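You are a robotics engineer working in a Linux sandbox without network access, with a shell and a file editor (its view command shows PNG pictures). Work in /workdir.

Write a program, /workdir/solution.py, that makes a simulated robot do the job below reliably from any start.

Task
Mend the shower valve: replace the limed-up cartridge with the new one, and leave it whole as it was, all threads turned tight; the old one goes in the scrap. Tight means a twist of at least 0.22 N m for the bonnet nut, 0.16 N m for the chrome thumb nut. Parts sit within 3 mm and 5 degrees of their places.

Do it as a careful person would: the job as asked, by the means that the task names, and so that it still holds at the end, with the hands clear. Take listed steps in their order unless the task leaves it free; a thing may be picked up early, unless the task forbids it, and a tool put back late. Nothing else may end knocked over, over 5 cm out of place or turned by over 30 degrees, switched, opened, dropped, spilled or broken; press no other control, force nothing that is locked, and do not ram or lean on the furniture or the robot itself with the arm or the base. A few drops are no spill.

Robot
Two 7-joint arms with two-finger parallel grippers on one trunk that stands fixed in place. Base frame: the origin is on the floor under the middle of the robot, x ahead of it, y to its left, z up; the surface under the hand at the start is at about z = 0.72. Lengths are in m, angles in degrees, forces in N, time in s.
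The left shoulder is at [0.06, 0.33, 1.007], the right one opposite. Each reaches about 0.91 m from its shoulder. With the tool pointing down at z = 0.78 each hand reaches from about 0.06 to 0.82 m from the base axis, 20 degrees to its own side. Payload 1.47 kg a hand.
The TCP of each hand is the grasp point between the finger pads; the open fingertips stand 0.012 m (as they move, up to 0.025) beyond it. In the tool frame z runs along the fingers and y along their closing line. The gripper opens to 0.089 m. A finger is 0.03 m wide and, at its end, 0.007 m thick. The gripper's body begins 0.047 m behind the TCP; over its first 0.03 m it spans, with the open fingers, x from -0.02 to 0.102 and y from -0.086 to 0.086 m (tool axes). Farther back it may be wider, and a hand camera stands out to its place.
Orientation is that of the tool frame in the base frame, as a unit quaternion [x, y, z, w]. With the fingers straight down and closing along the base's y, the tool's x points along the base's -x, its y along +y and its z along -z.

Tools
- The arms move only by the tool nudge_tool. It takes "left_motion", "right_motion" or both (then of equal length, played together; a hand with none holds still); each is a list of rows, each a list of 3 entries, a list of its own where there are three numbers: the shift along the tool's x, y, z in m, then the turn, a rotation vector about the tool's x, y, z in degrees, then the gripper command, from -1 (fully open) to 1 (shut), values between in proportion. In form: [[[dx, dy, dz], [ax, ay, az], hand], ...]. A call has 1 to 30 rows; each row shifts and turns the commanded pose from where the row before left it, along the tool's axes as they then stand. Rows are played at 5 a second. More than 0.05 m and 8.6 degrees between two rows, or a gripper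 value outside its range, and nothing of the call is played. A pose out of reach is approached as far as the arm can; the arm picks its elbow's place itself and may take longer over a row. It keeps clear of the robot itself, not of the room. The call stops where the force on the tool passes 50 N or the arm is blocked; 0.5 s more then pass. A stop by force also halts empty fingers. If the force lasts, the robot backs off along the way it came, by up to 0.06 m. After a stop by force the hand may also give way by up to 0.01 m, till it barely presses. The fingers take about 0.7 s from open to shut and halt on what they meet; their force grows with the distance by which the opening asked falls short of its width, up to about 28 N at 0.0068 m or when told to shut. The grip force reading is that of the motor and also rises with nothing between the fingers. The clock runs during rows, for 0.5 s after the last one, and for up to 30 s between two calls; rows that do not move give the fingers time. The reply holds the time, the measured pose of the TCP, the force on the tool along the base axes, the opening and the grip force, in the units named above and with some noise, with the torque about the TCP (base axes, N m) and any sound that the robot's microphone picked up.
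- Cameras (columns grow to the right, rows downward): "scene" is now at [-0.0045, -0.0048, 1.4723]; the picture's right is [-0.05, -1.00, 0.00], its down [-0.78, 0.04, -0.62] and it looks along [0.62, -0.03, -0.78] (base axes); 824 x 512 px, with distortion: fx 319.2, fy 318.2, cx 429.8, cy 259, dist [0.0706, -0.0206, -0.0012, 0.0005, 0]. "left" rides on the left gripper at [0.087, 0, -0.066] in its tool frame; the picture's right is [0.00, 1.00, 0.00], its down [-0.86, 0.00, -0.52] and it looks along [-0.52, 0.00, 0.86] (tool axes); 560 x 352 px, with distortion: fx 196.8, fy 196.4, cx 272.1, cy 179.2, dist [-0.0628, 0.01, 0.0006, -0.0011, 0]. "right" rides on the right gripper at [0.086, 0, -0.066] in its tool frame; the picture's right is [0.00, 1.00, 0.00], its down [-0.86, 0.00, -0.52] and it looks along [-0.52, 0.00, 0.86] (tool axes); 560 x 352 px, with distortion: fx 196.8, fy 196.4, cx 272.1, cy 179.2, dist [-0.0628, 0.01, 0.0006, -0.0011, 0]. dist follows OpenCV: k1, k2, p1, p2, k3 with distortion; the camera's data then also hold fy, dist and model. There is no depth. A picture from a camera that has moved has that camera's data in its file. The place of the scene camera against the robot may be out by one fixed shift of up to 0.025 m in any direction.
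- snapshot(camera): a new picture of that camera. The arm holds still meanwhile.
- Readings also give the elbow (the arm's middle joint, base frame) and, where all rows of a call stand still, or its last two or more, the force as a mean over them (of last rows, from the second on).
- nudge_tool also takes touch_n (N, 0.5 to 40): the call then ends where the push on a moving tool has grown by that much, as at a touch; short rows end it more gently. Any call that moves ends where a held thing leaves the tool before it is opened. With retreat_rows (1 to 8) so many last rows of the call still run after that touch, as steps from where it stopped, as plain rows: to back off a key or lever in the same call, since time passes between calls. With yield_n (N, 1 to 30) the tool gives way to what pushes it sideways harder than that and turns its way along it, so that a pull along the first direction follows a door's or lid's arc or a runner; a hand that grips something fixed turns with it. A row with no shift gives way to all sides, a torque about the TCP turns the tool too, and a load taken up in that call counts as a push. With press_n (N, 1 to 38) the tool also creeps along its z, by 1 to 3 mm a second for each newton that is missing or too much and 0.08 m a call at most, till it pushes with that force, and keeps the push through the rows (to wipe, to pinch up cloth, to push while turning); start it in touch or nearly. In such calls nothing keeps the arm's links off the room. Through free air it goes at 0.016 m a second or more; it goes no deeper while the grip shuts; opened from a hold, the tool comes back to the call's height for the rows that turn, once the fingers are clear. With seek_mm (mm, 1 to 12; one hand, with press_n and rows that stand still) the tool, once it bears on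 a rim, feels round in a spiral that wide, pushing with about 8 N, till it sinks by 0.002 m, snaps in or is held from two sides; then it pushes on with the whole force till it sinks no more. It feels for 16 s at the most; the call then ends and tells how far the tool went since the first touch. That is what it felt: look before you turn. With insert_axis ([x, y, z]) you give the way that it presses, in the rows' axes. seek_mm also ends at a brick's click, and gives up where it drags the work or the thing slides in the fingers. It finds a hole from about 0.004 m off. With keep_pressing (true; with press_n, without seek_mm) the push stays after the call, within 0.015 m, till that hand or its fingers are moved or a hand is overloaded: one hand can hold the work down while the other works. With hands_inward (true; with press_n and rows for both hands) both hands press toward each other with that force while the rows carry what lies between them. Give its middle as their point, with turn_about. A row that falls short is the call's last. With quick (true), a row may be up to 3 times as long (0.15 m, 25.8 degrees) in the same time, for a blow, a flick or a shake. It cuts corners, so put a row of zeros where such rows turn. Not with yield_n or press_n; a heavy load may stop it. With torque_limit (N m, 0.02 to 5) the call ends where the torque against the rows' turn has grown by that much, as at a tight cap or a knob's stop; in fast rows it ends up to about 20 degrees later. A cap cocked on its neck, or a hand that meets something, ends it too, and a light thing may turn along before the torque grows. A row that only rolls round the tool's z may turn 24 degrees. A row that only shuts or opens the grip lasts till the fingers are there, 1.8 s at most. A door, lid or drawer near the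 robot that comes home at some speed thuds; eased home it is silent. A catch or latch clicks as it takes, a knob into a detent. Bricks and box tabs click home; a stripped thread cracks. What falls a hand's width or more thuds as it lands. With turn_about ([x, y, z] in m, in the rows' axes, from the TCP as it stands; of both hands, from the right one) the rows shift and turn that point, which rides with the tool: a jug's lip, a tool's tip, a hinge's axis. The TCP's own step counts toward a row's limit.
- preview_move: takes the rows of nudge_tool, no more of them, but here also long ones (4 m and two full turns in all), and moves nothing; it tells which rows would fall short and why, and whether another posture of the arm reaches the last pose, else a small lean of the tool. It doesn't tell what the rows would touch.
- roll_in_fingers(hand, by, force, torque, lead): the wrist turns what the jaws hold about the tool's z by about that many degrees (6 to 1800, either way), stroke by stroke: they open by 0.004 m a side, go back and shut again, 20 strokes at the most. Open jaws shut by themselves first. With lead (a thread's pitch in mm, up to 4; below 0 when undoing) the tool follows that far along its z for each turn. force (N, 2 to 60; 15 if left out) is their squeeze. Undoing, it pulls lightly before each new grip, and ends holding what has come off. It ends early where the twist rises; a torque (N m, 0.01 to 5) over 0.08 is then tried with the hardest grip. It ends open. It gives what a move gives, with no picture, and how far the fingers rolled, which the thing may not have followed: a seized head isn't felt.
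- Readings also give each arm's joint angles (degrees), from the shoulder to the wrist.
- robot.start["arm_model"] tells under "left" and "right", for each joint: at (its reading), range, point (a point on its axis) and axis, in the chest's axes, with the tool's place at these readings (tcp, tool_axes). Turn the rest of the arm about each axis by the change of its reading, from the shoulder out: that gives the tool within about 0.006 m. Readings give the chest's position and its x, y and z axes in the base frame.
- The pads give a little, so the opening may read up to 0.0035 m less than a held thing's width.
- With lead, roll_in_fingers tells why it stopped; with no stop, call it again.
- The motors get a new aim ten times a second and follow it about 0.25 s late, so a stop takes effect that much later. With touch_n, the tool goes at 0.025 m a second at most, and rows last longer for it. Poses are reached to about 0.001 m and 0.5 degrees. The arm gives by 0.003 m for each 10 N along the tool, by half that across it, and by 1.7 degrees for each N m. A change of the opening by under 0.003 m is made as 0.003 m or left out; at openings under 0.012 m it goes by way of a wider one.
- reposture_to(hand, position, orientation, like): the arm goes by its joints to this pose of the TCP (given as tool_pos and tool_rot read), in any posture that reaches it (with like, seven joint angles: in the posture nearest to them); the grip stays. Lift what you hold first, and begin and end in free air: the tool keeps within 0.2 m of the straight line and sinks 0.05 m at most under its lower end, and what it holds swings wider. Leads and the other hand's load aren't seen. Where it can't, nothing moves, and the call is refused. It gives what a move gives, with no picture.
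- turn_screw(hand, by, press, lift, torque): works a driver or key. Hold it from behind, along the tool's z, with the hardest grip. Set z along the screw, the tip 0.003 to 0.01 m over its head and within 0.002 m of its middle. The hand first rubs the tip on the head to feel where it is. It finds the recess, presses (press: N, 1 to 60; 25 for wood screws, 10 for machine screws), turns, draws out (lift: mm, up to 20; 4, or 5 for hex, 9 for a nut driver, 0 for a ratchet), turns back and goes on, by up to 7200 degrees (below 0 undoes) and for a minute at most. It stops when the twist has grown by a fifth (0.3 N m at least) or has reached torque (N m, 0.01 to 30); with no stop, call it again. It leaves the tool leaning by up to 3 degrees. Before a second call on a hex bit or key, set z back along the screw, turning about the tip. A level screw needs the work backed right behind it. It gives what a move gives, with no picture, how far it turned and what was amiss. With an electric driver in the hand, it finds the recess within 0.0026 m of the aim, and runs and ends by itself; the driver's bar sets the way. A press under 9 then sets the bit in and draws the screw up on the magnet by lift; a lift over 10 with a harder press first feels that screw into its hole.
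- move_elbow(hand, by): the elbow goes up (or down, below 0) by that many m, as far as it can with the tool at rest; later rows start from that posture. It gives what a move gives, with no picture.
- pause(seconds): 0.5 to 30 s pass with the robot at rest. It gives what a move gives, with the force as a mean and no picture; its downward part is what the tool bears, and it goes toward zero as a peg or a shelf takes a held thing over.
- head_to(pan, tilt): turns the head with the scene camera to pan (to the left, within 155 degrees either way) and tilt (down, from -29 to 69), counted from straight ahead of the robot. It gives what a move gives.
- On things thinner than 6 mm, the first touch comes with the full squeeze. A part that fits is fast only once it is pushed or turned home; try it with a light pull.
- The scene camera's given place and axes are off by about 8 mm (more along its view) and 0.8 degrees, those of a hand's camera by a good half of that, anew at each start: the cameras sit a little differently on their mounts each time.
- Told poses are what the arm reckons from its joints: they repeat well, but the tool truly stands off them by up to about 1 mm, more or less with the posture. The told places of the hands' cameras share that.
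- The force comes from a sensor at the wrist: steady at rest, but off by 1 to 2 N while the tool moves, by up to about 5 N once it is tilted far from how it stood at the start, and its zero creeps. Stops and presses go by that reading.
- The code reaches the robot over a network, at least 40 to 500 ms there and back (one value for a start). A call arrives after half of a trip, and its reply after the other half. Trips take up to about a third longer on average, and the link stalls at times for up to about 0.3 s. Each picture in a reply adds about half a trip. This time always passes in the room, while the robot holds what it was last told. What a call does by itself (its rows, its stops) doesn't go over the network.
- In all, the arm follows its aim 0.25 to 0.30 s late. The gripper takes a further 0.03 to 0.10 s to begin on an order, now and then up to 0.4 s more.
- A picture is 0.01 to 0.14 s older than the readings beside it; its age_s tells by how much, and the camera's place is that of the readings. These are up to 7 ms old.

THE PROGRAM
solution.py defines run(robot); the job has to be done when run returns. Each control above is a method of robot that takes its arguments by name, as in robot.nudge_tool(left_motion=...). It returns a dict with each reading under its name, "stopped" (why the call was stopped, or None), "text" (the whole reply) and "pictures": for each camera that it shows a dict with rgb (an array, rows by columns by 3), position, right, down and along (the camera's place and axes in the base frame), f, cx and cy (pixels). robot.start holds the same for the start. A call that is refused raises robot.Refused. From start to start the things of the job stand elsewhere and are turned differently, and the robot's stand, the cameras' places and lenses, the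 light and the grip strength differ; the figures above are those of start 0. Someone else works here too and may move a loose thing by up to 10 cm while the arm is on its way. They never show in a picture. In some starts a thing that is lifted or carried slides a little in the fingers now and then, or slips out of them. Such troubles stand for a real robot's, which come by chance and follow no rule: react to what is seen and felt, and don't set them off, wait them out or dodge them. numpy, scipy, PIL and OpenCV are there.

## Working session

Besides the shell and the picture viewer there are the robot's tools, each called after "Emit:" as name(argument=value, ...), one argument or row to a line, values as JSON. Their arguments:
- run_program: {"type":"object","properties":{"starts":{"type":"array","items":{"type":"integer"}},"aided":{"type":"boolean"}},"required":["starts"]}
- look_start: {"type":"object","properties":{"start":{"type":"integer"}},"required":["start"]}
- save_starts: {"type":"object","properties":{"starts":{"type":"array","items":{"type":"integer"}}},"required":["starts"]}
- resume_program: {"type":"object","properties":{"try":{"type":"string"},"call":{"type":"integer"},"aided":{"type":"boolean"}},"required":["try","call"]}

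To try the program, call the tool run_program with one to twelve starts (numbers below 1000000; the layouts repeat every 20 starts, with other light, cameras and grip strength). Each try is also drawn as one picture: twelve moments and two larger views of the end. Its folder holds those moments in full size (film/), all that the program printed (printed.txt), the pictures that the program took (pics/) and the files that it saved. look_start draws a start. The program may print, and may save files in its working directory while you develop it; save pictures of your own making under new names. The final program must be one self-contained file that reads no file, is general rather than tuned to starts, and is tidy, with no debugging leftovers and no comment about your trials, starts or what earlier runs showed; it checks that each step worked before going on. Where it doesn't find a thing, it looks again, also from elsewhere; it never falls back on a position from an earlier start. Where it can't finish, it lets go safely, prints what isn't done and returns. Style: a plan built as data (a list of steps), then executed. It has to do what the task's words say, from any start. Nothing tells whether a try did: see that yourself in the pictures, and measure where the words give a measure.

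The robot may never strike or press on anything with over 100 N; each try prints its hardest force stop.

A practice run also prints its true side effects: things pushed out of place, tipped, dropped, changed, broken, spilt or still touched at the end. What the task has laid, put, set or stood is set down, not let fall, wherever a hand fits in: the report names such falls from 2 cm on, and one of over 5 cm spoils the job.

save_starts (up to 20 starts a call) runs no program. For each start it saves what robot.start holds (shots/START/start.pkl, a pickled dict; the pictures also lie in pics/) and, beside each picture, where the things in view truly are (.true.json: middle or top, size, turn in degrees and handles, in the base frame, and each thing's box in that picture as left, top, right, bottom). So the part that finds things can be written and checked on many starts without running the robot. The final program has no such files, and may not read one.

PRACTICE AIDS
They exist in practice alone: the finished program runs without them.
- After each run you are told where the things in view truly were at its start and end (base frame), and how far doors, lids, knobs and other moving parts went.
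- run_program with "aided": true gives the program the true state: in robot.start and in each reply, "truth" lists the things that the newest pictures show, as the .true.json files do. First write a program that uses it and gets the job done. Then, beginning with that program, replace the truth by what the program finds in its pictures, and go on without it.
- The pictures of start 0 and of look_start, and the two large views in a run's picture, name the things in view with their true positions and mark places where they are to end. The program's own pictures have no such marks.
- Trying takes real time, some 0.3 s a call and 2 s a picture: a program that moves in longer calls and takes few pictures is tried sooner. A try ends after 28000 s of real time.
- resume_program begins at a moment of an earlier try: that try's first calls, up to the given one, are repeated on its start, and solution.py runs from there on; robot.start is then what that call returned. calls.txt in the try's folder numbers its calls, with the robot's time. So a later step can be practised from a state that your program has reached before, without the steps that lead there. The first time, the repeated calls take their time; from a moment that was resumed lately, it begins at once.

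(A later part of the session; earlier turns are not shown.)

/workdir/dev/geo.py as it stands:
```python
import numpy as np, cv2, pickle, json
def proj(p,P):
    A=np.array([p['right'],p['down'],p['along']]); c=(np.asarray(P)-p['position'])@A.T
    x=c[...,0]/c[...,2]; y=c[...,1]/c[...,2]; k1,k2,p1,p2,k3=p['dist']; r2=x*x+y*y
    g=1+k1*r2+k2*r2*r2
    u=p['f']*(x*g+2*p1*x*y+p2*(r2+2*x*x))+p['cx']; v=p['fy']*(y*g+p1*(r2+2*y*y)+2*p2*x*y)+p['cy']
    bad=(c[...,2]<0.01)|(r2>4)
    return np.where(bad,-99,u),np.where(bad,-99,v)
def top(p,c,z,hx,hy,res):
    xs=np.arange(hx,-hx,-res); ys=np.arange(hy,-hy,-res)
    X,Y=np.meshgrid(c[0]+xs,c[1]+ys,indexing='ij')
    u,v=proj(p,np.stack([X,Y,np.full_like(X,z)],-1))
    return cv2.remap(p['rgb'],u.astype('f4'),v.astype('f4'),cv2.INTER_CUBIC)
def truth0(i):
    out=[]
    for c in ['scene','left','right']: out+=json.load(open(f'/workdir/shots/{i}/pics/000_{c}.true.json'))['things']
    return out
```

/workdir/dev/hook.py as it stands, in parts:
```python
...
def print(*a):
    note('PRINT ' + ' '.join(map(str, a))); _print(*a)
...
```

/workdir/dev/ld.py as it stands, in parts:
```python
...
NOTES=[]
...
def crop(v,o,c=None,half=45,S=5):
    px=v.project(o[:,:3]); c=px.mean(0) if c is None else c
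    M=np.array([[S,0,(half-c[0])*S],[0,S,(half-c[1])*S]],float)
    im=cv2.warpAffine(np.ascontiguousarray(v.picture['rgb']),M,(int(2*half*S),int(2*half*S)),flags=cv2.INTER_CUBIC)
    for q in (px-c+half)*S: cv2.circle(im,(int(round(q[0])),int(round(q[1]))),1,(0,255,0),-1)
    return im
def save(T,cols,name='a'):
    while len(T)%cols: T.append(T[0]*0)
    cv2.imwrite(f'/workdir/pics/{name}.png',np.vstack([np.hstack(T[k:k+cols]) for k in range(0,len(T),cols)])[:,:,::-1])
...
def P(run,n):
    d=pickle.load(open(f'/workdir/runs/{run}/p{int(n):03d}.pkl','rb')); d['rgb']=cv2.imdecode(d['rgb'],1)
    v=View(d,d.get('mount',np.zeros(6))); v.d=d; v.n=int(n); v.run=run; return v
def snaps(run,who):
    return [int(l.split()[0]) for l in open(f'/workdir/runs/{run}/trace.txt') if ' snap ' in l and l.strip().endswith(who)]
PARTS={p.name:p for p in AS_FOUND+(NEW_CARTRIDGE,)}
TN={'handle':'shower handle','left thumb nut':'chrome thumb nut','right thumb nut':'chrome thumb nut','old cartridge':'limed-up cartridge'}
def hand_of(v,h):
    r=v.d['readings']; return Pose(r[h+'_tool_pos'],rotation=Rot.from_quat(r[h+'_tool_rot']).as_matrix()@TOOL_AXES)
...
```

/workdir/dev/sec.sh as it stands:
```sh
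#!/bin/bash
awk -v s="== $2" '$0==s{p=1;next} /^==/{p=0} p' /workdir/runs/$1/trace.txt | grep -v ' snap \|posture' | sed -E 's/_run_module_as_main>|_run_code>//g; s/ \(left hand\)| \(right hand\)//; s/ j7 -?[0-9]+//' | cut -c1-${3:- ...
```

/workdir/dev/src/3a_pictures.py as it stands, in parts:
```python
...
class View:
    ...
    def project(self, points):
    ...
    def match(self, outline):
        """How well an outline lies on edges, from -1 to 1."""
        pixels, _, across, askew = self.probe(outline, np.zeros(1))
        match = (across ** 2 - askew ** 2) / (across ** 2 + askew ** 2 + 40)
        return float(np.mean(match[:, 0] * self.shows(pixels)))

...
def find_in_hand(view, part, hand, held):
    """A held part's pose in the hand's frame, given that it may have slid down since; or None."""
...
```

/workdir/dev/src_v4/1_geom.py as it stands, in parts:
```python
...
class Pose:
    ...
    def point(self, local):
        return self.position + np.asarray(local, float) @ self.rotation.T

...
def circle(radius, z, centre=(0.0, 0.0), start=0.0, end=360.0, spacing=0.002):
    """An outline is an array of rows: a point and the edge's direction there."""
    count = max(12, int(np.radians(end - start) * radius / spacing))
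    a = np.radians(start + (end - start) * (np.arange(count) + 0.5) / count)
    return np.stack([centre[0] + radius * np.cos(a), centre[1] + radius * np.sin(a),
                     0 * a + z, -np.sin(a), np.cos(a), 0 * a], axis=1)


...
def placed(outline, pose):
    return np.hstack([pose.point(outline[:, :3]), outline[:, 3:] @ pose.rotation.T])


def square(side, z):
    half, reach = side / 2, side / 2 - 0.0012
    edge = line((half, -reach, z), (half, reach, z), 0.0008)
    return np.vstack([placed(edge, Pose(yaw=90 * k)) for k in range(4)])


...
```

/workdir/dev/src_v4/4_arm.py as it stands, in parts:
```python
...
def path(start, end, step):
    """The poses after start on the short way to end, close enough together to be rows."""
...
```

```bash
cd /workdir/runs; for d in 032_*; do f=$d/trace.txt; echo "$d | $(grep 'handle yaw' $f | tail -1 | awk '{printf "%.1f",$4}') | $(grep 'T stop ring' $f | tail -1 | cut -c20-)| $(grep 'T new cart' $f | tail -1 | cut -c24-) | $(grep 'in hand' $f | tail -1 | cut -c16-)"; done
```

```text
032_start19 | -0.7 |  0.425 0.050 0.830 y-90 t0|  0.423 0.050 0.806 y-90 t0 |  [-2.0000e-04  6.0000e-04 -1.2419e+00] seen 0.62
032_start40 | 0.2 |  0.525 -0.050 0.830 y-90 t0|  0.524 -0.051 0.806 y-90 t0 |  [-4.000e-04  1.000e-04 -3.399e-01] seen 0.58
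032_start41 | -0.8 |  0.575 0.050 0.830 y-90 t0|  0.573 0.050 0.806 y-91 t0 |  [-4.0000e-04 -3.0000e-04 -1.3228e+00] seen 0.62
032_start42 | -0.4 |  0.576 -0.101 0.830 y-90 t0|  0.573 -0.100 0.806 y-90 t0 |  [-2.000e-04 -1.000e-04 -9.852e-01] seen 0.59
032_start45 | -0.8 |  0.474 -0.050 0.830 y-89 t0|  0.473 -0.050 0.806 y-91 t0 |  [-1.0000e-04  9.0000e-04 -1.3549e+00] seen 0.58
032_start46 | -1.2 |  0.575 0.049 0.830 y-90 t0|  0.572 0.050 0.806 y-90 t0 |  [ 2.00e-04  1.10e-03 -1.34e+00] seen 0.67
032_start48 | -0.5 |  0.376 -0.001 0.830 y-90 t0|  0.373 0.000 0.806 y-90 t0 |  [-3.000e-04  8.000e-04 -8.545e-01] seen 0.82
032_start49 | -0.7 |  0.425 -0.001 0.830 y-90 t1|  0.423 0.000 0.806 y-90 t0 |  [-2.0000e-04  1.0000e-04 -1.3433e+00] seen 0.63
032_start50 | -0.7 |  0.575 0.050 0.830 y-89 t0|  0.573 0.050 0.806 y-90 t0 |  [ 0.0000e+00  9.0000e-04 -1.0951e+00] seen 0.56
032_start52 | -0.1 |  0.475 -0.001 0.830 y-90 t0|  0.474 0.000 0.806 y-90 t0 |  [-1.000e-04  7.000e-04 -6.191e-01] seen 0.73
032_start53 | 0.1 |  0.425 -0.001 0.830 y-90 t0|  0.423 -0.001 0.806 y-91 t0 |  [ 2.0000e-04 -7.0000e-04 -1.2079e+00] seen 0.69
032_start54 | -1.0 |  0.575 -0.001 0.830 y0 t0|  0.573 0.000 0.806 y-90 t0 |  [-1.000e-04 -3.000e-04 -7.349e-01] seen 0.54
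```

View /workdir/pics/a.png

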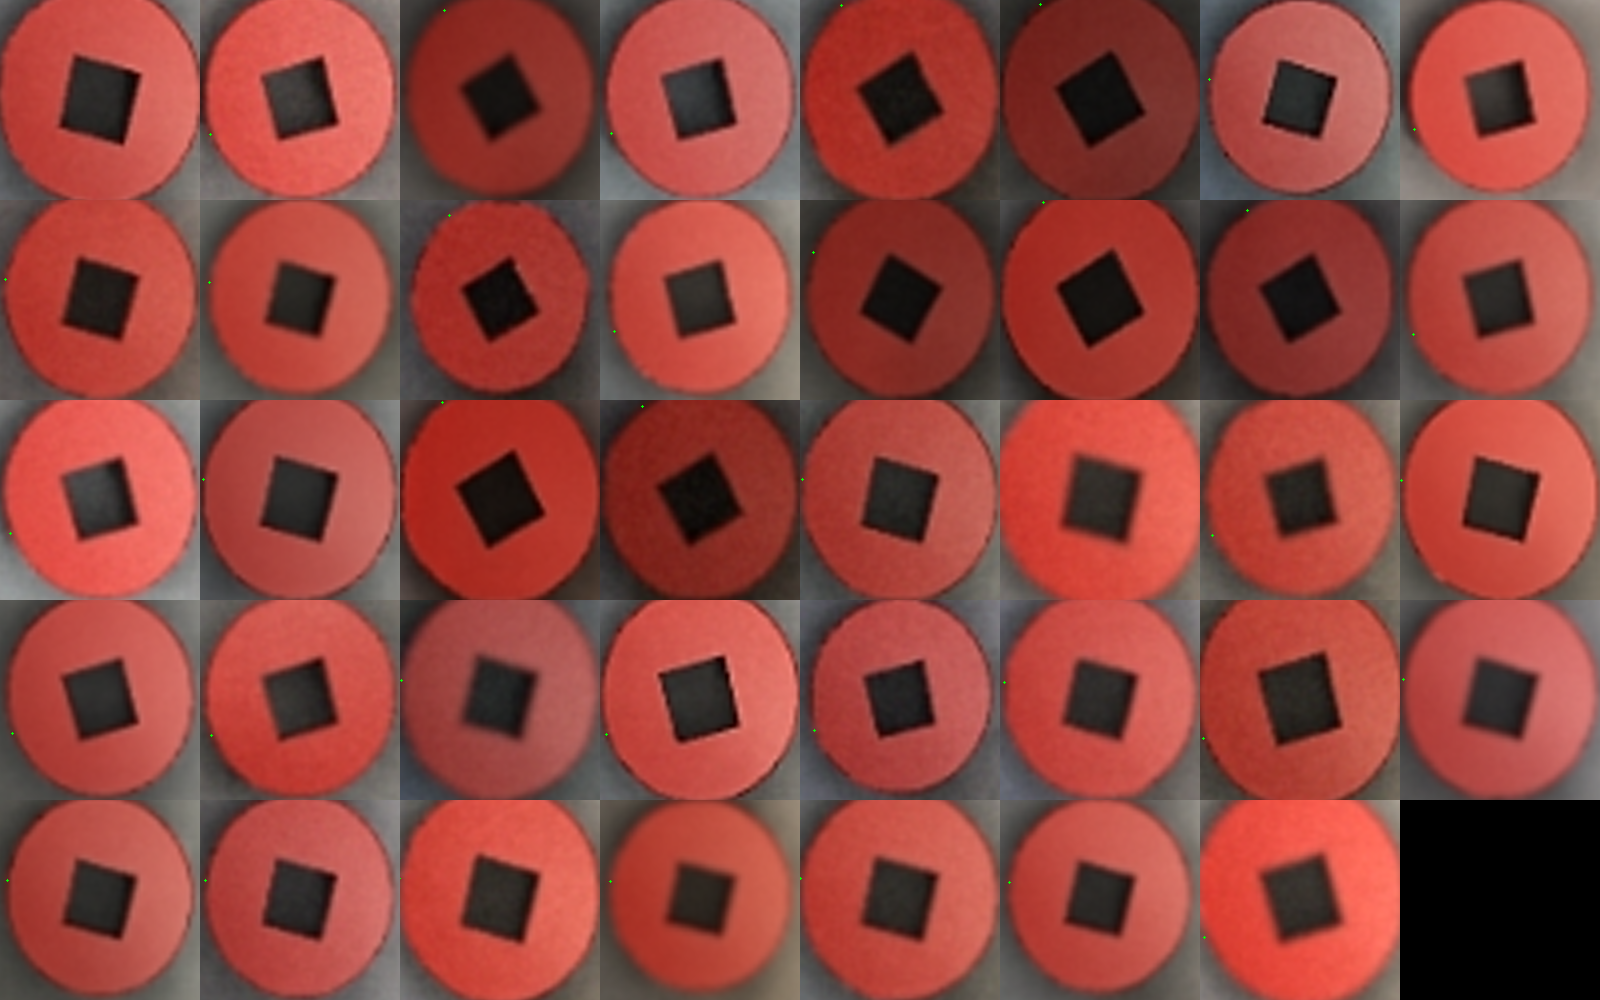

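```bash
cd /workdir/dev; ./sec.sh 032_start54 "take off the stop ring" 150 | tail -22; ./sec.sh 030_start12 "take off the stop ring" 150 | tail -12;  for d in ../runs/0[23]*; do r=$(basename $d); [ -f $d/trace.txt ] && ./sec.sh $r "put the old cartridge in the scrap" 120 | grep -q 'close' && echo "## $r" && ./sec.sh $r "put the old cartridge in the scrap" 120 | awk '/T limed/{t=$0} /close/{print $0, t}' | sed 's/  */ /g'; done | tail -60
```

```text
54 t124 l lift_off>grip>settle p 0.5757 -0.0010 0.8517 e -0.2 0.2 89.8 F 0.1 0.2 -0.1 Tz 0.00 g 0.0479 0 
55 t126 l lift_off>grip>jaws p 0.5757 -0.0011 0.8519 e -0.2 0.2 89.8 F 0.1 0.3 -0.1 Tz 0.00 g 0.0316 28 
56 t128 l lift_off>lift_clear>feel p 0.5750 -0.0014 0.8943 e -0.2 0.3 89.8 F 0.1 0.2 -0.4 Tz -0.01 g 0.0316 28 
57 t133 l put_aside>set_down>travel p 0.6049 0.2920 0.7924 e 0.2 0.2 131.3 F 0.1 0.6 0.0 Tz 0.00 g 0.0000 22 stopped in row 18: the held thing left th
      * PRINT take off the stop ring: the stop ring slipped out of the fingers
58 t134 l back_off>jaws p 0.6052 0.2915 0.7926 e 0.2 0.2 131.2 F 0.1 0.3 -0.4 Tz 0.00 g 0.0140 0 
59 t137 l back_off p 0.6047 0.2917 0.8330 e 0.2 0.2 131.2 F 0.1 0.2 -0.2 Tz 0.00 g 0.0140 0 
60 t138 l search>leads>jaws p 0.6048 0.2917 0.8327 e 0.2 0.2 131.2 F 0.1 0.2 -0.2 Tz -0.01 g 0.0888 0 
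61 t144 l leads>clear_hands>withdraw p 0.3296 0.4191 1.0499 e 0.1 -0.1 120.3 F 0.2 0.3 0.0 Tz 0.01 g 0.0888 0 
62 t145 l clear_hands>withdraw>raise_elbow p 0.3297 0.4191 1.0499 e -0.0 -0.2 120.3 F 0.1 0.3 -0.2 Tz 0.00 g 0.0888 0 left hand out of reach, approach
        T stop ring 0.600 0.247 0.725 y-55 t0
        T limed-up cartridge 0.573 0.000 0.806 y-90 t0
      * changes [(0.868, [0.575, 0.245]), (0.865, [0.593, 0.254]), (0.08, [0.494, 0.371]), (0.078, [0.782, 0.446]), (0.078, [0.719, 0.449]), (0.073, [
64 t152 l examine>sightings>travel p 0.5864 0.2701 0.8117 e -0.1 -0.2 67.7 F 0.1 0.2 -0.1 Tz 0.00 g 0.0888 0 
66 t156 l examine>sightings>travel p 0.5466 0.2478 0.8121 e 0.2 0.1 172.7 F 0.0 0.3 -0.3 Tz 0.00 g 0.0888 0 
68 t160 l examine>sightings>travel p 0.5787 0.2153 0.8117 e -0.1 -0.1 -82.5 F -0.1 0.2 -0.2 Tz 0.00 g 0.0888 0 
        T bonnet nut 0.575 0.000 0.789 y-90 t0
      * close [0.6001, 0.2461, 0.7261, -0.4142, -0.0, -0.0] 0.91
70 t169 l examine>sightings>travel p 0.6106 0.2714 0.8114 e -0.2 -0.0 68.1 F 0.0 0.2 -0.2 Tz 0.00 g 0.0888 0 
72 t173 l examine>sightings>travel p 0.5716 0.2487 0.8116 e -0.0 0.2 173.0 F 0.0 0.1 0.2 Tz -0.01 g 0.0888 0 
74 t178 l examine>sightings>travel p 0.6040 0.2169 0.8115 e 0.1 0.1 -82.0 F -0.2 0.3 0.0 Tz 0.00 g 0.0888 0 
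      * close [0.6001, 0.2462, 0.7266, 319.6359, -0.0, 0.0] 0.90
68 t171 l lift_off>lift_clear>feel p 0.4754 -0.0003 0.8934 e 0.1 0.1 89.8 F 0.5 0.7 -0.1 Tz 0.00 g 0.0316 28 
69 t176 l put_aside>set_down>travel p 0.5162 0.4201 0.7927 e -0.2 -0.1 179.8 F 0.0 0.8 0.2 Tz 0.00 g 0.0316 28 
70 t179 l put_aside>set_down>feel p 0.5167 0.4201 0.7597 e -0.2 -0.1 179.7 F 0.1 0.6 0.2 Tz 0.00 g 0.0000 23 stopped in row 9: the held thing left the
      * PRINT take off the stop ring: the stop ring slipped out of the fingers
71 t180 l back_off>jaws p 0.5166 0.4201 0.7597 e -0.2 -0.1 179.7 F 0.0 0.6 0.1 Tz 0.00 g 0.0140 0 
72 t182 l back_off p 0.5166 0.4195 0.8000 e -0.2 -0.1 179.7 F 0.3 1.1 0.3 Tz -0.01 g 0.0140 0 
73 t184 l search>leads>jaws p 0.5167 0.4195 0.7999 e -0.2 -0.1 179.7 F 0.3 0.9 0.3 Tz -0.01 g 0.0883 0 
74 t187 l examine>sightings>travel p 0.5194 0.4481 0.8108 e 0.1 0.1 83.8 F 0.4 0.7 0.3 Tz 0.00 g 0.0883 0 
        T stop ring 0.516 0.420 0.725 y0 t0
76 t192 l examine>sightings>travel p 0.4878 0.4156 0.8109 e 0.2 -0.1 -171.2 F 0.2 0.7 0.3 Tz -0.01 g 0.0883 0 
78 t196 l examine>sightings>travel p 0.5277 0.3936 0.8103 e -0.1 0.2 -66.3 F -0.1 0.7 0.5 Tz 0.00 g 0.0883 0 
      * close [0.5166, 0.4198, 0.7252, 0.7235, 0.0, 0.0] 0.91
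## 025_start5
 * close [0.4556, 0.3899, 0.7405, 18.4898, 0.0, 0.0] 0.31 
 * close [0.4601, 0.3921, 0.748, 19.0796, -0.0, 0.0] 0.36 
 * close [0.7199, 0.2492, 0.7428, -0.1508, 0.0, -0.0] 0.03 
 * close [0.6152, -0.0142, 0.7417, 94.5025, 93.6847, 0.0] 0.53 
 * close [0.6154, -0.0132, 0.7383, 96.0466, 84.8151, -0.0] 0.58 
## 028_start0
 * close [0.7143, -0.0679, 0.7362, 59.0977, 92.7636, 0.0] 0.61 T limed-up cartridge 0.730 -0.044 0.736 y150 t90
 * close [0.7146, -0.0674, 0.7373, 59.1224, 91.8821, 0.0] 0.65 T limed-up cartridge 0.730 -0.044 0.736 y150 t90
 * close [0.4463, 0.2896, 0.741, 0.4987, 0.0, 0.0] 0.55 T limed-up cartridge 0.449 0.289 0.770 y85 t0
 * close [0.4462, 0.2895, 0.7407, 0.4328, 0.0001, 0.0] 0.53 T limed-up cartridge 0.449 0.289 0.770 y85 t0
## 028_start5
 * close [0.4697, 0.1663, 0.7367, 294.7926, 92.3807, -0.0] 0.54 T limed-up cartridge 0.482 0.141 0.739 y-155 t90
 * close [0.4695, 0.1662, 0.7372, 294.8386, 92.1167, -0.0] 0.62 T limed-up cartridge 0.482 0.141 0.739 y-155 t90
 * close [0.4225, 0.212, 0.7371, 239.6914, 88.9563, 0.0] 0.57 T limed-up cartridge 0.409 0.189 0.739 y150 t90
 * close [0.4229, 0.2129, 0.7367, 240.2723, 91.6181, 0.0] 0.63 T limed-up cartridge 0.409 0.189 0.739 y150 t90
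 * close [0.4371, 0.2499, 0.7413, 3.0567, -0.0001, 0.0] 0.53 T limed-up cartridge 0.436 0.248 0.770 y-30 t0
## 028_start7
 * close [0.4218, 0.0814, 0.7378, 113.1095, 92.6645, -0.0] 0.57 T limed-up cartridge 0.410 0.107 0.736 y-156 t90
 * close [0.4219, 0.0817, 0.7381, 113.29, 91.9482, 0.0] 0.63 T limed-up cartridge 0.410 0.107 0.736 y-156 t90
 * close [0.5839, 0.1381, 0.7416, -2.9226, -0.0, -0.0] 0.53 T limed-up cartridge 0.586 0.137 0.770 y49 t0
 * close [0.5839, 0.1381, 0.7415, 1.101, 0.0, 0.0] 0.55 T limed-up cartridge 0.586 0.137 0.770 y49 t0
## 029_start1
 * close [0.6611, 0.1678, 0.7373, 350.4815, 90.822, -0.0] 0.67 T limed-up cartridge 0.688 0.161 0.739 y-100 t90
 * close [0.6606, 0.168, 0.7376, 349.5885, 91.7647, 0.0] 0.61 T limed-up cartridge 0.688 0.161 0.739 y-100 t90
 * close [0.5396, 0.6274, 0.7381, 118.68, 91.3249, 0.0] 0.59 T limed-up cartridge 0.527 0.653 0.739 y30 t90
 * close [0.5396, 0.6279, 0.738, 120.5486, 92.4559, -0.0] 0.59 T limed-up cartridge 0.527 0.653 0.739 y30 t90
 * close [0.6983, 0.2675, 0.7377, 269.2744, 93.2154, 0.0] 0.67 T limed-up cartridge 0.697 0.239 0.739 y180 t90
 * close [0.6982, 0.2674, 0.7375, 269.5345, 92.4461, -0.0] 0.57 T limed-up cartridge 0.697 0.239 0.739 y180 t90
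 * close [0.6525, 0.25, 0.7377, 270.491, 92.77, -0.0] 0.69 T limed-up cartridge 0.651 0.222 0.737 y0 t90
 * close [0.6524, 0.2498, 0.7371, 270.4303, 92.0794, -0.0] 0.62 T limed-up cartridge 0.651 0.222 0.737 y0 t90
 * close [0.6219, 0.1717, 0.7567, 272.0436, 78.9252, -0.0] 0.40 T limed-up cartridge 0.671 0.234 0.770 y-51 t0
 * close [0.6729, 0.2355, 0.7412, 5.3112, -0.0002, 0.0] 0.49 T limed-up cartridge 0.671 0.234 0.770 y-51 t0
## 029_start6
 * close [0.6542, 0.3814, 0.7384, 127.5094, 90.2188, 0.0] 0.48 T limed-up cartridge 0.637 0.405 0.736 y-142 t90
 * close [0.6543, 0.381, 0.7383, 128.4289, 92.5964, -0.0] 0.61 T limed-up cartridge 0.637 0.405 0.736 y-142 t90
 * close [0.6752, 0.2667, 0.7422, -0.1036, 0.0, -0.0] 0.49 T limed-up cartridge 0.674 0.265 0.770 y-37 t1
 * close [0.675, 0.2666, 0.7421, 3.4059, -0.0001, 0.0] 0.52 T limed-up cartridge 0.674 0.265 0.770 y-37 t1
## 029_start8
 * close [0.48, 0.2308, 0.7422, -9.6982, 0.0, -0.0] 0.53 T limed-up cartridge 0.480 0.229 0.770 y18 t0
 * close [0.4801, 0.2305, 0.7416, 3.1145, 0.0002, 0.0] 0.54 T limed-up cartridge 0.480 0.229 0.770 y18 t0
## 029_start9
 * close [0.5228, 0.2423, 0.7418, 25.3544, 99.4716, 0.0] 0.56 T limed-up cartridge 0.550 0.255 0.739 y-59 t90
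 * close [0.5263, 0.2409, 0.7374, 31.3104, 88.9015, -0.0] 0.67 T limed-up cartridge 0.550 0.255 0.739 y-59 t90
 * close [0.3967, 0.5792, 0.737, 120.2125, 92.6209, 0.0] 0.54 T limed-up cartridge 0.383 0.604 0.739 y30 t90
 * close [0.5392, 0.5811, 0.7382, 91.4766, 94.1214, -0.0] 0.64 T limed-up cartridge 0.539 0.609 0.740 y0 t90
 * close [0.5309, 0.5586, 0.7374, 120.593, 93.0905, 0.0] 0.58 T limed-up cartridge 0.516 0.583 0.739 y30 t90
 * close [0.3994, 0.5585, 0.7424, 4.6957, -0.0, 0.0] 0.39 T limed-up cartridge 0.395 0.557 0.770 y-95 t0
 * close [0.397, 0.5571, 0.7409, 1.3631, 0.0001, 0.0] 0.37 T limed-up cartridge 0.395 0.557 0.770 y-95 t0
 * close [0.3973, 0.5571, 0.74, 1.5093, 0.0001, 0.0] 0.47 T limed-up cartridge 0.395 0.557 0.770 y-95 t0
 * close [0.3971, 0.5573, 0.7405, -0.4536, 0.0001, -0.0] 0.47 T limed-up cartridge 0.395 0.557 0.770 y-95 t0
## 030_start33
 * close [0.4261, 0.0007, 0.777, 0.9189, -0.0001, 0.0] 0.36 T limed-up cartridge 0.423 0.000 0.806 y-90 t0
 * close [0.4606, 0.4153, 0.7411, -5.0168, -0.0001, -0.0] 0.29 T limed-up cartridge 0.423 0.000 0.806 y-90 t0
 * close [0.4646, 0.4202, 0.7443, -2.0624, 0.0, -0.0] 0.27 T limed-up cartridge 0.423 0.000 0.806 y-90 t0
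 * close [0.6212, 0.4348, 0.7532, 182.2453, 112.5943, 0.0] 0.17 T limed-up cartridge 0.423 0.000 0.806 y-90 t0
 * close [0.4629, 0.4211, 0.7516, 18.9665, 0.0001, 0.0] 0.22 T limed-up cartridge 0.423 0.000 0.806 y-90 t0
 * close [0.4629, 0.1205, 0.7399, 357.4802, 77.8004, -0.0] 0.25 T limed-up cartridge 0.423 0.000 0.806 y-90 t0
 * close [0.4289, -0.0411, 0.7583, 269.6042, 93.315, 0.0] 0.31 T limed-up cartridge 0.423 0.000 0.806 y-90 t0
 * close [0.4257, 0.0015, 0.7763, -1.5683, 0.0, -0.0] 0.45 T limed-up cartridge 0.423 0.000 0.806 y-90 t0
```

```bash
cd /workdir/dev; cat > t_ih5.py <<'E'
exec(open('ld.py').read())
T=[]
for d in sorted(glob.glob('/workdir/runs/0[123][0-9]_*')):
    run=os.path.basename(d)
    if int(run[:3])<19 or not os.path.exists(d+'/trace.txt'): continue
    for n in snaps(run,'check_slide'):
        try: v=P(run,n)
        except Exception: continue
        if not v.d.get('held') or 'cartridge' not in v.d['held'][0] or not v.d['truth']: continue
        part=PARTS[v.d['held'][0]]
        tt=[t for t in v.d['truth'] if t['name']==TN.get(part.name,part.name)]
        if not tt: continue
        h=hand_of(v,part.hand); held=Pose(v.d['held'][1],rotation=v.d['held'][2])
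        tz=tt[0]['foot_top_z'][0]-h.z+part.hold+(v.d['table']-0.72)
        NOTES.clear(); r=find_in_hand(v,part,h,held)
        o=np.vstack(part.top)
        def at(z): return h@Pose([held.position[0],0,z-part.hold],held.yaw)
        zs=np.arange(0.008,-0.0081,-0.001)
        print(run,n,'yaw %.0f true %.1f'%(held.yaw,tz*1e3),NOTES[-1],' '.join('%2.0f'%(100*v.match(placed(o,at(tz+z)))) for z in zs))
        if (run=='032_start50' and n in(168,227)) or (len(T)<12 and run[:3]=='032' and run!='032_start50'):
            v.picture['rgb']=(255*(v.picture['rgb']/255.)**0.6).astype(np.uint8)
            T.append(crop(v,placed(o[::2],at(tz)),c=v.project(h.point([0,0,-0.02])),half=65,S=3.6)[:,130:340])
save(T,7)
E
python3 t_ih5.py
```

```text
019_start32 161 yaw -180 true -0.4 in hand [0.     0.0002 0.    ] seen 0.53 20 30 34 28 28 32 54 66 60 31 27 22 27 32 34 23 24
019_start33 161 yaw 90 true -4.4 in hand [-0.0004 -0.0034  0.0001] seen 0.60 35 41 48 34 11 27 49 63 63 50 34 19 17 26 25 22 24
019_start34 177 yaw -180 true -0.3 in hand [ 0.0002 -0.0005  0.    ] seen 0.60 13 16 29 30 28 29 31 58 66 63 35 32 24 30 33 32 21
019_start35 160 yaw 90 true -0.7 in hand [-0.0001 -0.0008  0.0001] seen 0.40 32 37 52 53 36 24 23 54 70 55 50 32 21 29 28 17 22
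019_start36 179 yaw 90 true 0.3 in hand [-0.0002 -0.0005  0.0001] seen 0.59 25 26 31 45 46 29 21 26 56 67 52 38 20 22 25 24 18
019_start37 158 yaw 90 true 0.3 in hand [-0.0002  0.0002  0.0001] seen 0.55 32 38 48 48 33 22 22 51 64 50 41 26 11 19 18 20 19
019_start38 164 yaw 90 true 0.1 in hand [-0.0001  0.0002  0.0001] seen 0.64 29 37 50 48 30 25 34 61 68 53 44 23 16 25 31 27 34
019_start39 161 yaw 90 true -0.8 in hand [-0.0002 -0.0008  0.0001] seen 0.55 29 36 48 46 27 21 36 57 65 50 36 22 21 31 32 21 22
019_start43 156 yaw 90 true -0.3 in hand [ 0.0002 -0.0011  0.    ] seen 0.60 32 32 34 49 51 33 26 28 54 63 40 38 24 26 33 31 22
019_start44 162 yaw 90 true -0.4 in hand [-0.0001 -0.0009  0.0001] seen 0.56 29 31 41 50 44 21 17 39 62 63 48 35 24 31 33 27 18
019_start47 182 yaw 90 true 0.8 in hand [-0.0003 -0.0006  0.    ] seen 0.56 32 32 31 41 49 46 31 27 43 64 64 49 38 27 31 28 16
019_start47 189 yaw 90 true -3.8 in hand [-0.0001 -0.0052  0.0001] seen 0.67 34 30 30 32 44 32 24 22 40 63 61 55 44 33 34 33 25
019_start51 162 yaw 90 true 0.4 in hand [-0.0002 -0.      0.0001] seen 0.58 23 32 35 51 55 34 16 31 64 62 40 31 24 30 19  8 13
029_start1 314 yaw 90 true 0.7 in hand [-0.0001  0.0004  0.0001] seen 0.59 19 19 24 30 31 12  7 22 55 68 49 38 17 20 23 13 18
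029_start1 350 yaw 90 true -0.3 in hand [ 0.0004 -0.0005  0.    ] seen 0.66 29 32 37 55 45 21 19 48 72 57 44 29 15 24 24 15 25
029_start6 222 yaw 180 true -0.3 in hand [-0.0001 -0.0001  0.    ] seen 0.59 14 17 35 38 32 31 37 67 70 54 40 31 30 36 35 25 18
029_start6 256 yaw 90 true -0.2 in hand [-0.0001 -0.0004  0.0001] seen 0.67 27 29 38 51 42 23 23 44 68 63 52 34 16 24 23 15 17
029_start8 214 yaw 90 true -0.1 in hand [ 0.     -0.0002  0.0002] seen 0.62 26 29 35 45 35 18 25 48 65 52 42 22 21 26 25 16 19
029_start9 314 yaw 90 true -0.0 in hand [-0.0004  0.0003  0.0001] seen 0.61 30 37 53 54 35 22 29 54 69 54 38 19 10 20 22 12 23
030_start11 268 yaw 90 true -0.9 in hand [-0.0005 -0.0009  0.0001] seen 0.63 30 34 49 52 34 22 22 53 66 47 37 20 18 24 24 12 20
030_start12 333 yaw -90 true -21.9 in hand [-0.0004 -0.0228  0.    ] seen 0.54 26 33 34 29 18 21 23 35 55 62 56 51 37 21  5 12 19
030_start12 351 yaw -180 true -0.2 in hand [-0.      0.0002  0.0001] seen 0.52 23 41 46 44 32 27 55 66 68 45 26 16 30 33 27 21 15
030_start15 170 yaw 90 true -25.4 in hand [ 0.001  -0.0278  0.    ] seen 0.51 31 39 41 40 31 19 21 24 31 55 66 62 60 49 39 23 15
030_start15 174 yaw 90 true -25.5 in hand [ 0.0009 -0.0305 -0.0002] seen 0.59 37 34 39 39 31 17 14 19 23 35 51 52 49 43 31 14  8
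030_start15 178 yaw 90 true -23.5 in hand [ 0.0005 -0.0263  0.    ] seen 0.63 33 34 42 41 39 25 19 22 29 45 64 68 59 57 47 36 29
030_start15 183 yaw 90 true -23.4 in hand [ 0.0004 -0.0256  0.0001] seen 0.62 34 43 45 44 35 25 24 27 42 61 68 59 66 52 35 23 21
030_start15 187 yaw 90 true -21.7 in hand [ 0.0003 -0.0235  0.    ] seen 0.52 32 41 43 39 26 20 23 26 43 61 64 54 53 48 38 34 36
030_start15 192 yaw 90 true -21.3 in hand [ 0.0004 -0.0237  0.    ] seen 0.59 38 42 47 45 37 22 23 25 33 55 66 57 51 43 39 33 31
030_start15 210 yaw 90 true -4.9 in hand [ 0.0001 -0.0051  0.0001] seen 0.57 28 40 48 46 31 26 35 60 73 56 47 33 15 18 21 23 20
030_start16 166 yaw 90 true -0.2 in hand [-0.0001 -0.0009  0.0001] seen 0.53 27 31 37 51 46 26 24 42 63 64 47 33 15 21 27 25 23
030_start17 167 yaw 90 true 0.1 in hand [-0.0004 -0.0003  0.0001] seen 0.55 29 30 35 47 47 26 21 35 63 68 47 37 21 24 28 25 16
030_start18 164 yaw 90 true -0.5 in hand [-0.0004 -0.0016  0.    ] seen 0.53 30 32 33 46 51 34 28 23 49 66 49 44 34 21 28 28 19
030_start2 194 yaw 90 true -0.3 in hand [-0.0001 -0.0013  0.    ] seen 0.54 28 29 32 47 52 34 25 23 54 70 53 46 27 21 26 26 14
030_start24 164 yaw 90 true -0.1 in hand [-0.0006 -0.0003  0.0001] seen 0.69 31 32 42 51 43 30 24 44 66 54 40 27 14 22 26 16 25
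030_start3 170 yaw 90 true -0.1 in hand [-0.0001 -0.0007  0.0001] seen 0.54 32 33 36 50 49 27 19 31 61 66 49 40 25 29 29 29 27
030_start33 238 yaw 90 true 0.7 in hand [-0.0001  0.0007  0.0001] seen 0.56 25 32 40 48 30 19 25 43 60 51 36 27 25 34 33 20 17
030_start36 163 yaw 90 true -0.1 in hand [ 0.0001 -0.001   0.0001] seen 0.60 26 27 30 44 46 28 17 26 56 68 53 39 24 20 26 28 15
030_start47 148 yaw -90 true -4.3 in hand [-0.0001 -0.0048 -0.    ] seen 0.46 10 11 18 35 41 29 28 43 61 53 43 31 18 20 15  6 15
030_start47 162 yaw 90 true 0.0 in hand [ 0.     -0.0001  0.0001] seen 0.51 30 34 47 49 36 22 25 55 70 60 43 27 27 28 27 16 18
032_start19 164 yaw 90 true -0.4 in hand [ 0.0001 -0.0009  0.0001] seen 0.50 24 25 29 44 40 21 19 34 61 64 47 31 24 30 30 20 18
032_start40 178 yaw 90 true 0.5 in hand [0. 0. 0.] seen 0.57 16 16 14 30 28 19 17 26 50 48 36 29 23 30 35 27 14
032_start41 175 yaw 90 true -0.2 in hand [ 0.0009 -0.0003  0.0001] seen 0.76 28 30 44 51 38 29 26 41 63 54 42 36 21 25 28 20 18
032_start42 191 yaw 90 true -0.2 in hand [-0.0005 -0.0007  0.    ] seen 0.48 31 31 37 48 45 29 27 34 51 49 33 25 23 30 34 24 18
032_start45 174 yaw 90 true 0.7 in hand [-0.0004 -0.0001  0.0001] seen 0.43 28 29 35 49 48 32 24 27 50 59 45 32 17 22 30 29 20
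032_start46 171 yaw -180 true -0.2 in hand [0.0001 0.0002 0.    ] seen 0.56 23 38 45 43 33 30 34 63 64 44 30 20 14 27 32 26 23
032_start48 148 yaw -90 true -6.7 in hand [-0.0005 -0.0087 -0.0001] seen 0.40 22 27 41 38 25 29 23 36 47 46 41 31 14 12 12  3 18
032_start48 165 yaw 90 true -0.2 in hand [-0.0004 -0.0007  0.0001] seen 0.64 27 30 34 48 43 27 21 29 54 66 47 41 29 19 25 23 12
032_start49 166 yaw 90 true -0.2 in hand [-0.0005 -0.0003  0.0001] seen 0.44 35 38 49 50 31 22 28 51 64 49 38 25 18 27 31 22 26
032_start50 168 yaw -90 true -0.8 in hand [-0.0003  0.0046  0.    ] seen 0.43 29 24 40 47 26 21 15 12 34 43 33 26 25 25 24 20 16
032_start50 173 yaw -90 true -0.2 in hand [-0.      0.005   0.0001] seen 0.50 23 24 35 51 39 17  9  6 30 46 41 34 31 30 28 25 20
032_start50 177 yaw -90 true -1.1 in hand [-0.0001  0.005  -0.    ] seen 0.56 33 42 52 41 23 17 18 33 40 34 28 25 25 22 20 15 17
032_start50 183 yaw -90 true -0.1 in hand [-0.0001  0.0051  0.0001] seen 0.53 33 26 40 52 40 25 16 19 39 49 41 32 28 27 23 21 18
032_start50 187 yaw -90 true -1.4 in hand [-0.0003  0.0051  0.    ] seen 0.60 38 45 51 26 17 16 23 39 40 29 26 26 25 21 17 14 18
032_start50 193 yaw -90 true -0.3 in hand [-0.0006  0.0052  0.    ] seen 0.58 31 26 43 44 28 25 24 21 40 41 27 21 20 21 19 13 11
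032_start50 201 yaw -90 true -0.1 in hand [-0.0001  0.0051  0.    ] seen 0.52 40 40 51 53 40 22 20 18 33 40 36 26 19 17 15 12 12
032_start50 206 yaw -90 true -0.0 in hand [-0.0002  0.0053  0.    ] seen 0.49 40 39 52 51 39 24 22 21 37 42 37 28 20 18 17 14 13
032_start50 211 yaw -90 true -0.5 in hand [-0.0003  0.0047  0.    ] seen 0.48 30 30 44 48 41 23 22 23 37 40 35 27 20 18 15 10  9
032_start50 216 yaw -90 true -3.3 in hand [-0.0008 -0.0041  0.0001] seen 0.54 27 27 43 46 33 22 20 20 38 44 41 33 29 27 24 17 10
032_start50 227 yaw 90 true -0.3 in hand [-0.0006 -0.0003  0.0001] seen 0.73 32 35 49 49 33 22 30 47 66 58 39 27 18 19 29 29 21
032_start52 174 yaw 180 true 0.8 in hand [-0.      0.0002 -0.    ] seen 0.63 24 14 21 33 41 31 29 44 63 63 49 35 28 32 31 32 23
032_start53 171 yaw 90 true -0.7 in hand [ 0.0002 -0.0002  0.0001] seen 0.74 30 31 48 53 31 23 25 55 65 46 36 16 22 23  6 18 15
032_start54 167 yaw -90 true -5.5 in hand [-0.     -0.0055  0.    ] seen 0.64 20 34 43 44 32 21 27 51 61 59 49 32 18 17 18 11 15
032_start54 185 yaw -180 true -4.0 in hand [-0.     -0.0033  0.0002] seen 0.60 23 34 35 31 26 31 62 72 76 57 37 21 17 27 30 27 27
```

View /workdir/pics/a.png

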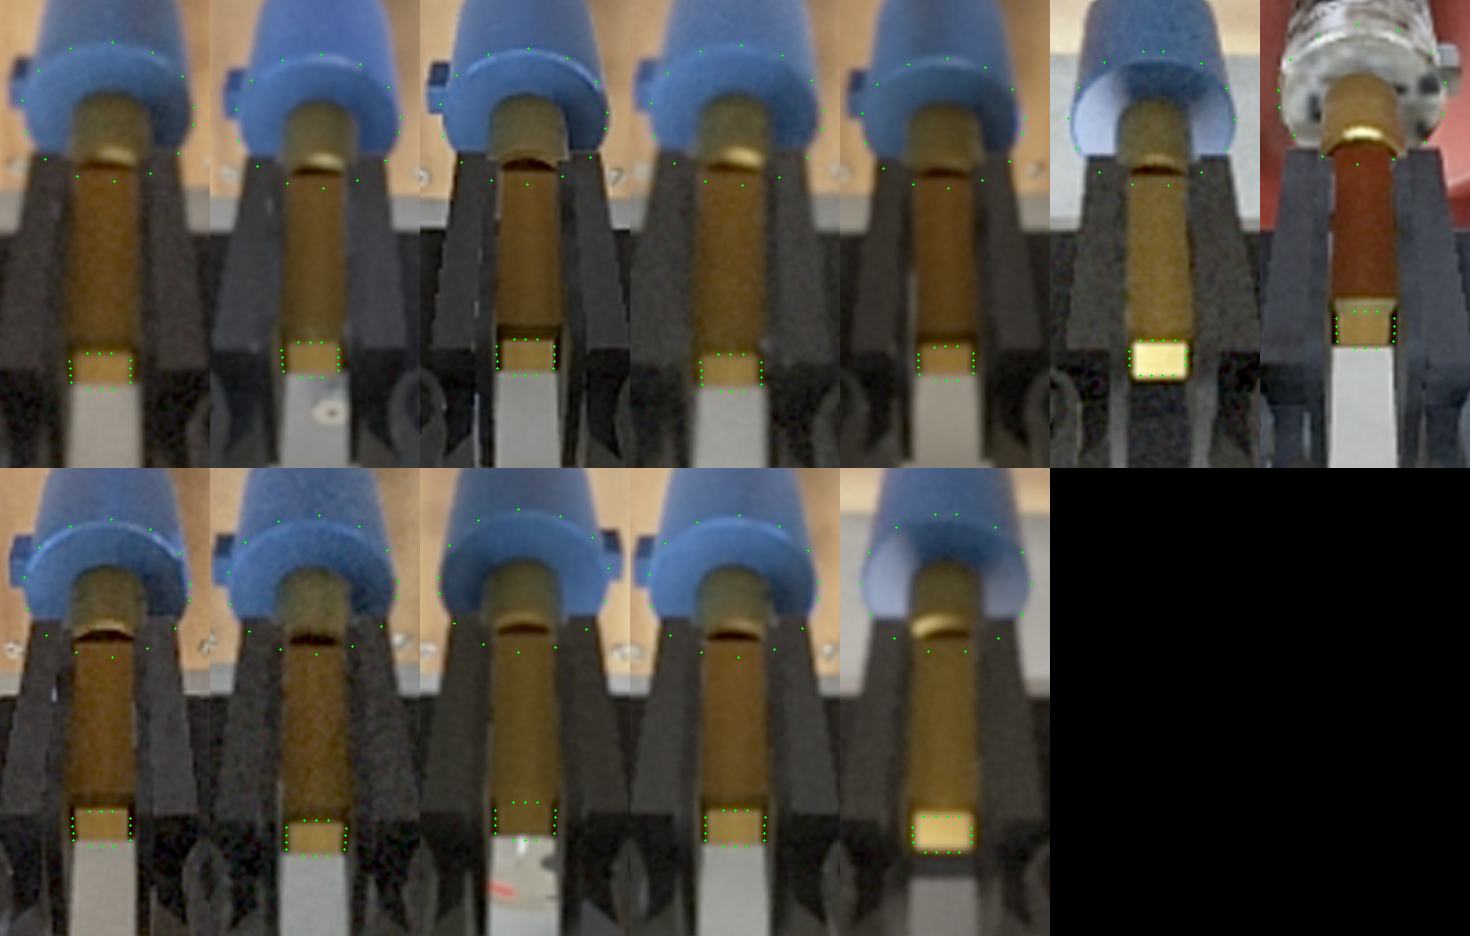

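```bash
cd /workdir/dev; cat > t_ih6.py <<'E'
exec(open('ld.py').read())
S=[]
for d in sorted(glob.glob('/workdir/runs/0[123][0-9]_*')):
    run=os.path.basename(d)
    if int(run[:3])<19 or not os.path.exists(d+'/trace.txt'): continue
    for n in snaps(run,'check_slide'):
        try: v=P(run,n)
        except Exception: continue
        if not v.d.get('held') or 'cartridge' not in v.d['held'][0] or not v.d['truth']: continue
        part=PARTS[v.d['held'][0]]
        tt=[t for t in v.d['truth'] if t['name']==TN.get(part.name,part.name)]
        if not tt or run=='030_start15': continue
        h=hand_of(v,part.hand); held=Pose(v.d['held'][1],rotation=v.d['held'][2])
        S.append((v,part,h,held,tt[0]['foot_top_z'][0]-h.z+part.hold+(v.d['table']-0.72)))
V={'now':[square(0.008,0.1),circle(0.0174,0.0425,spacing=0.004)],
 'c2':[square(0.008,0.1),circle(0.0174,0.0425,spacing=0.002)],
 'c1':[square(0.008,0.1),circle(0.0174,0.0425,spacing=0.001)],
 'sq2':[square(0.008,0.1),square(0.010,0.098),circle(0.0174,0.0425,spacing=0.002)],}
for z in (0.058,0.059,0.06,0.061,0.062): V['col%g'%z]=[square(0.008,0.1),circle(0.0174,0.0425,spacing=0.002),circle(0.0075,z,spacing=0.001)]
for z in (0.042,0.043,0.044): V['foot%g'%z]=[square(0.008,0.1),circle(0.0174,0.0425,spacing=0.002),circle(0.0075,z,spacing=0.001)]
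V['both']=[square(0.008,0.1),circle(0.0174,0.0425,spacing=0.002),circle(0.0075,0.043,spacing=0.0015),circle(0.0075,0.06,spacing=0.0015)]
zs=np.arange(-0.012,0.0121,0.0005)
for k,o in V.items():
    M=[];E=[];Q=[]
    for v,part,h,held,tz in S:
        oo=np.vstack(o)
        m=np.array([max(v.match(placed(oo,h@Pose([held.position[0],y,tz+z-part.hold],held.yaw))) for y in(-.001,0,.001)) for z in zs])
        M.append(m[abs(zs)<=0.002].max()/m[abs(zs)>=0.004].max())
        NOTES.clear(); r=find_in_hand(v,replace(part,top=o),h,held); Q.append(float(NOTES[-1].split()[-1])); E.append(1e3*(r.z+part.hold-tz) if r else 99)
    print(k,'ratio',np.sort(M)[[0,1,4,9,len(M)//2]].round(2),'err',np.sort(E)[[0,1,len(M)//2,-2,-1]].round(1),'seen',np.sort(Q)[[0,1,len(M)//2]])
E
python3 t_ih6.py
```

```text
now ratio [0.76 0.76 0.85 1.02 1.31] err [-2.  -1.4  0.2  6.1  6.5] seen [0.4  0.4  0.56]
c2 ratio [0.88 0.88 0.92 1.12 1.37] err [-2.  -1.7  0.2  6.1  6.5] seen [0.36 0.4  0.52]
c1 ratio [0.96 0.98 1.08 1.18 1.32] err [-2.2 -2.1  0.2  6.   6.4] seen [0.37 0.39 0.52]
sq2 ratio [0.89 0.92 1.04 1.1  1.39] err [-1.4 -0.8  0.2  5.4 99. ] seen [0.28 0.33 0.47]
col0.058 ratio [0.78 0.8  0.91 1.   1.19] err [-16.2 -15.1   0.2  99.   99. ] seen [0.26 0.26 0.35]
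col0.059 ratio [0.73 0.73 0.79 0.91 1.13] err [-16.7 -15.2   0.2  99.   99. ] seen [0.22 0.26 0.36]
col0.06 ratio [0.7  0.72 0.79 0.91 1.13] err [-17.1 -15.8   0.2  99.   99. ] seen [0.25 0.26 0.36]
col0.061 ratio [0.8  0.81 0.86 0.98 1.19] err [-17.7 -16.1   0.2  99.   99. ] seen [0.27 0.29 0.38]
col0.062 ratio [0.97 0.97 1.03 1.1  1.24] err [-17.9 -16.7   0.2  99.   99. ] seen [0.22 0.24 0.4 ]
foot0.042 ratio [0.9  0.92 1.01 1.05 1.23] err [-1.3 -0.9  0.2  6.   6.4] seen [0.32 0.34 0.45]
foot0.043 ratio [1.01 1.02 1.12 1.16 1.31] err [-1.4 -1.1  0.1  1.1  1.4] seen [0.38 0.38 0.52]
foot0.044 ratio [1.   1.01 1.09 1.17 1.35] err [-1.9 -1.2  0.1  1.4  6.1] seen [0.41 0.41 0.54]
both ratio [0.87 0.91 0.98 1.03 1.19] err [-1.4 -1.1  0.2  6.4 99. ] seen [0.29 0.3  0.42]
```

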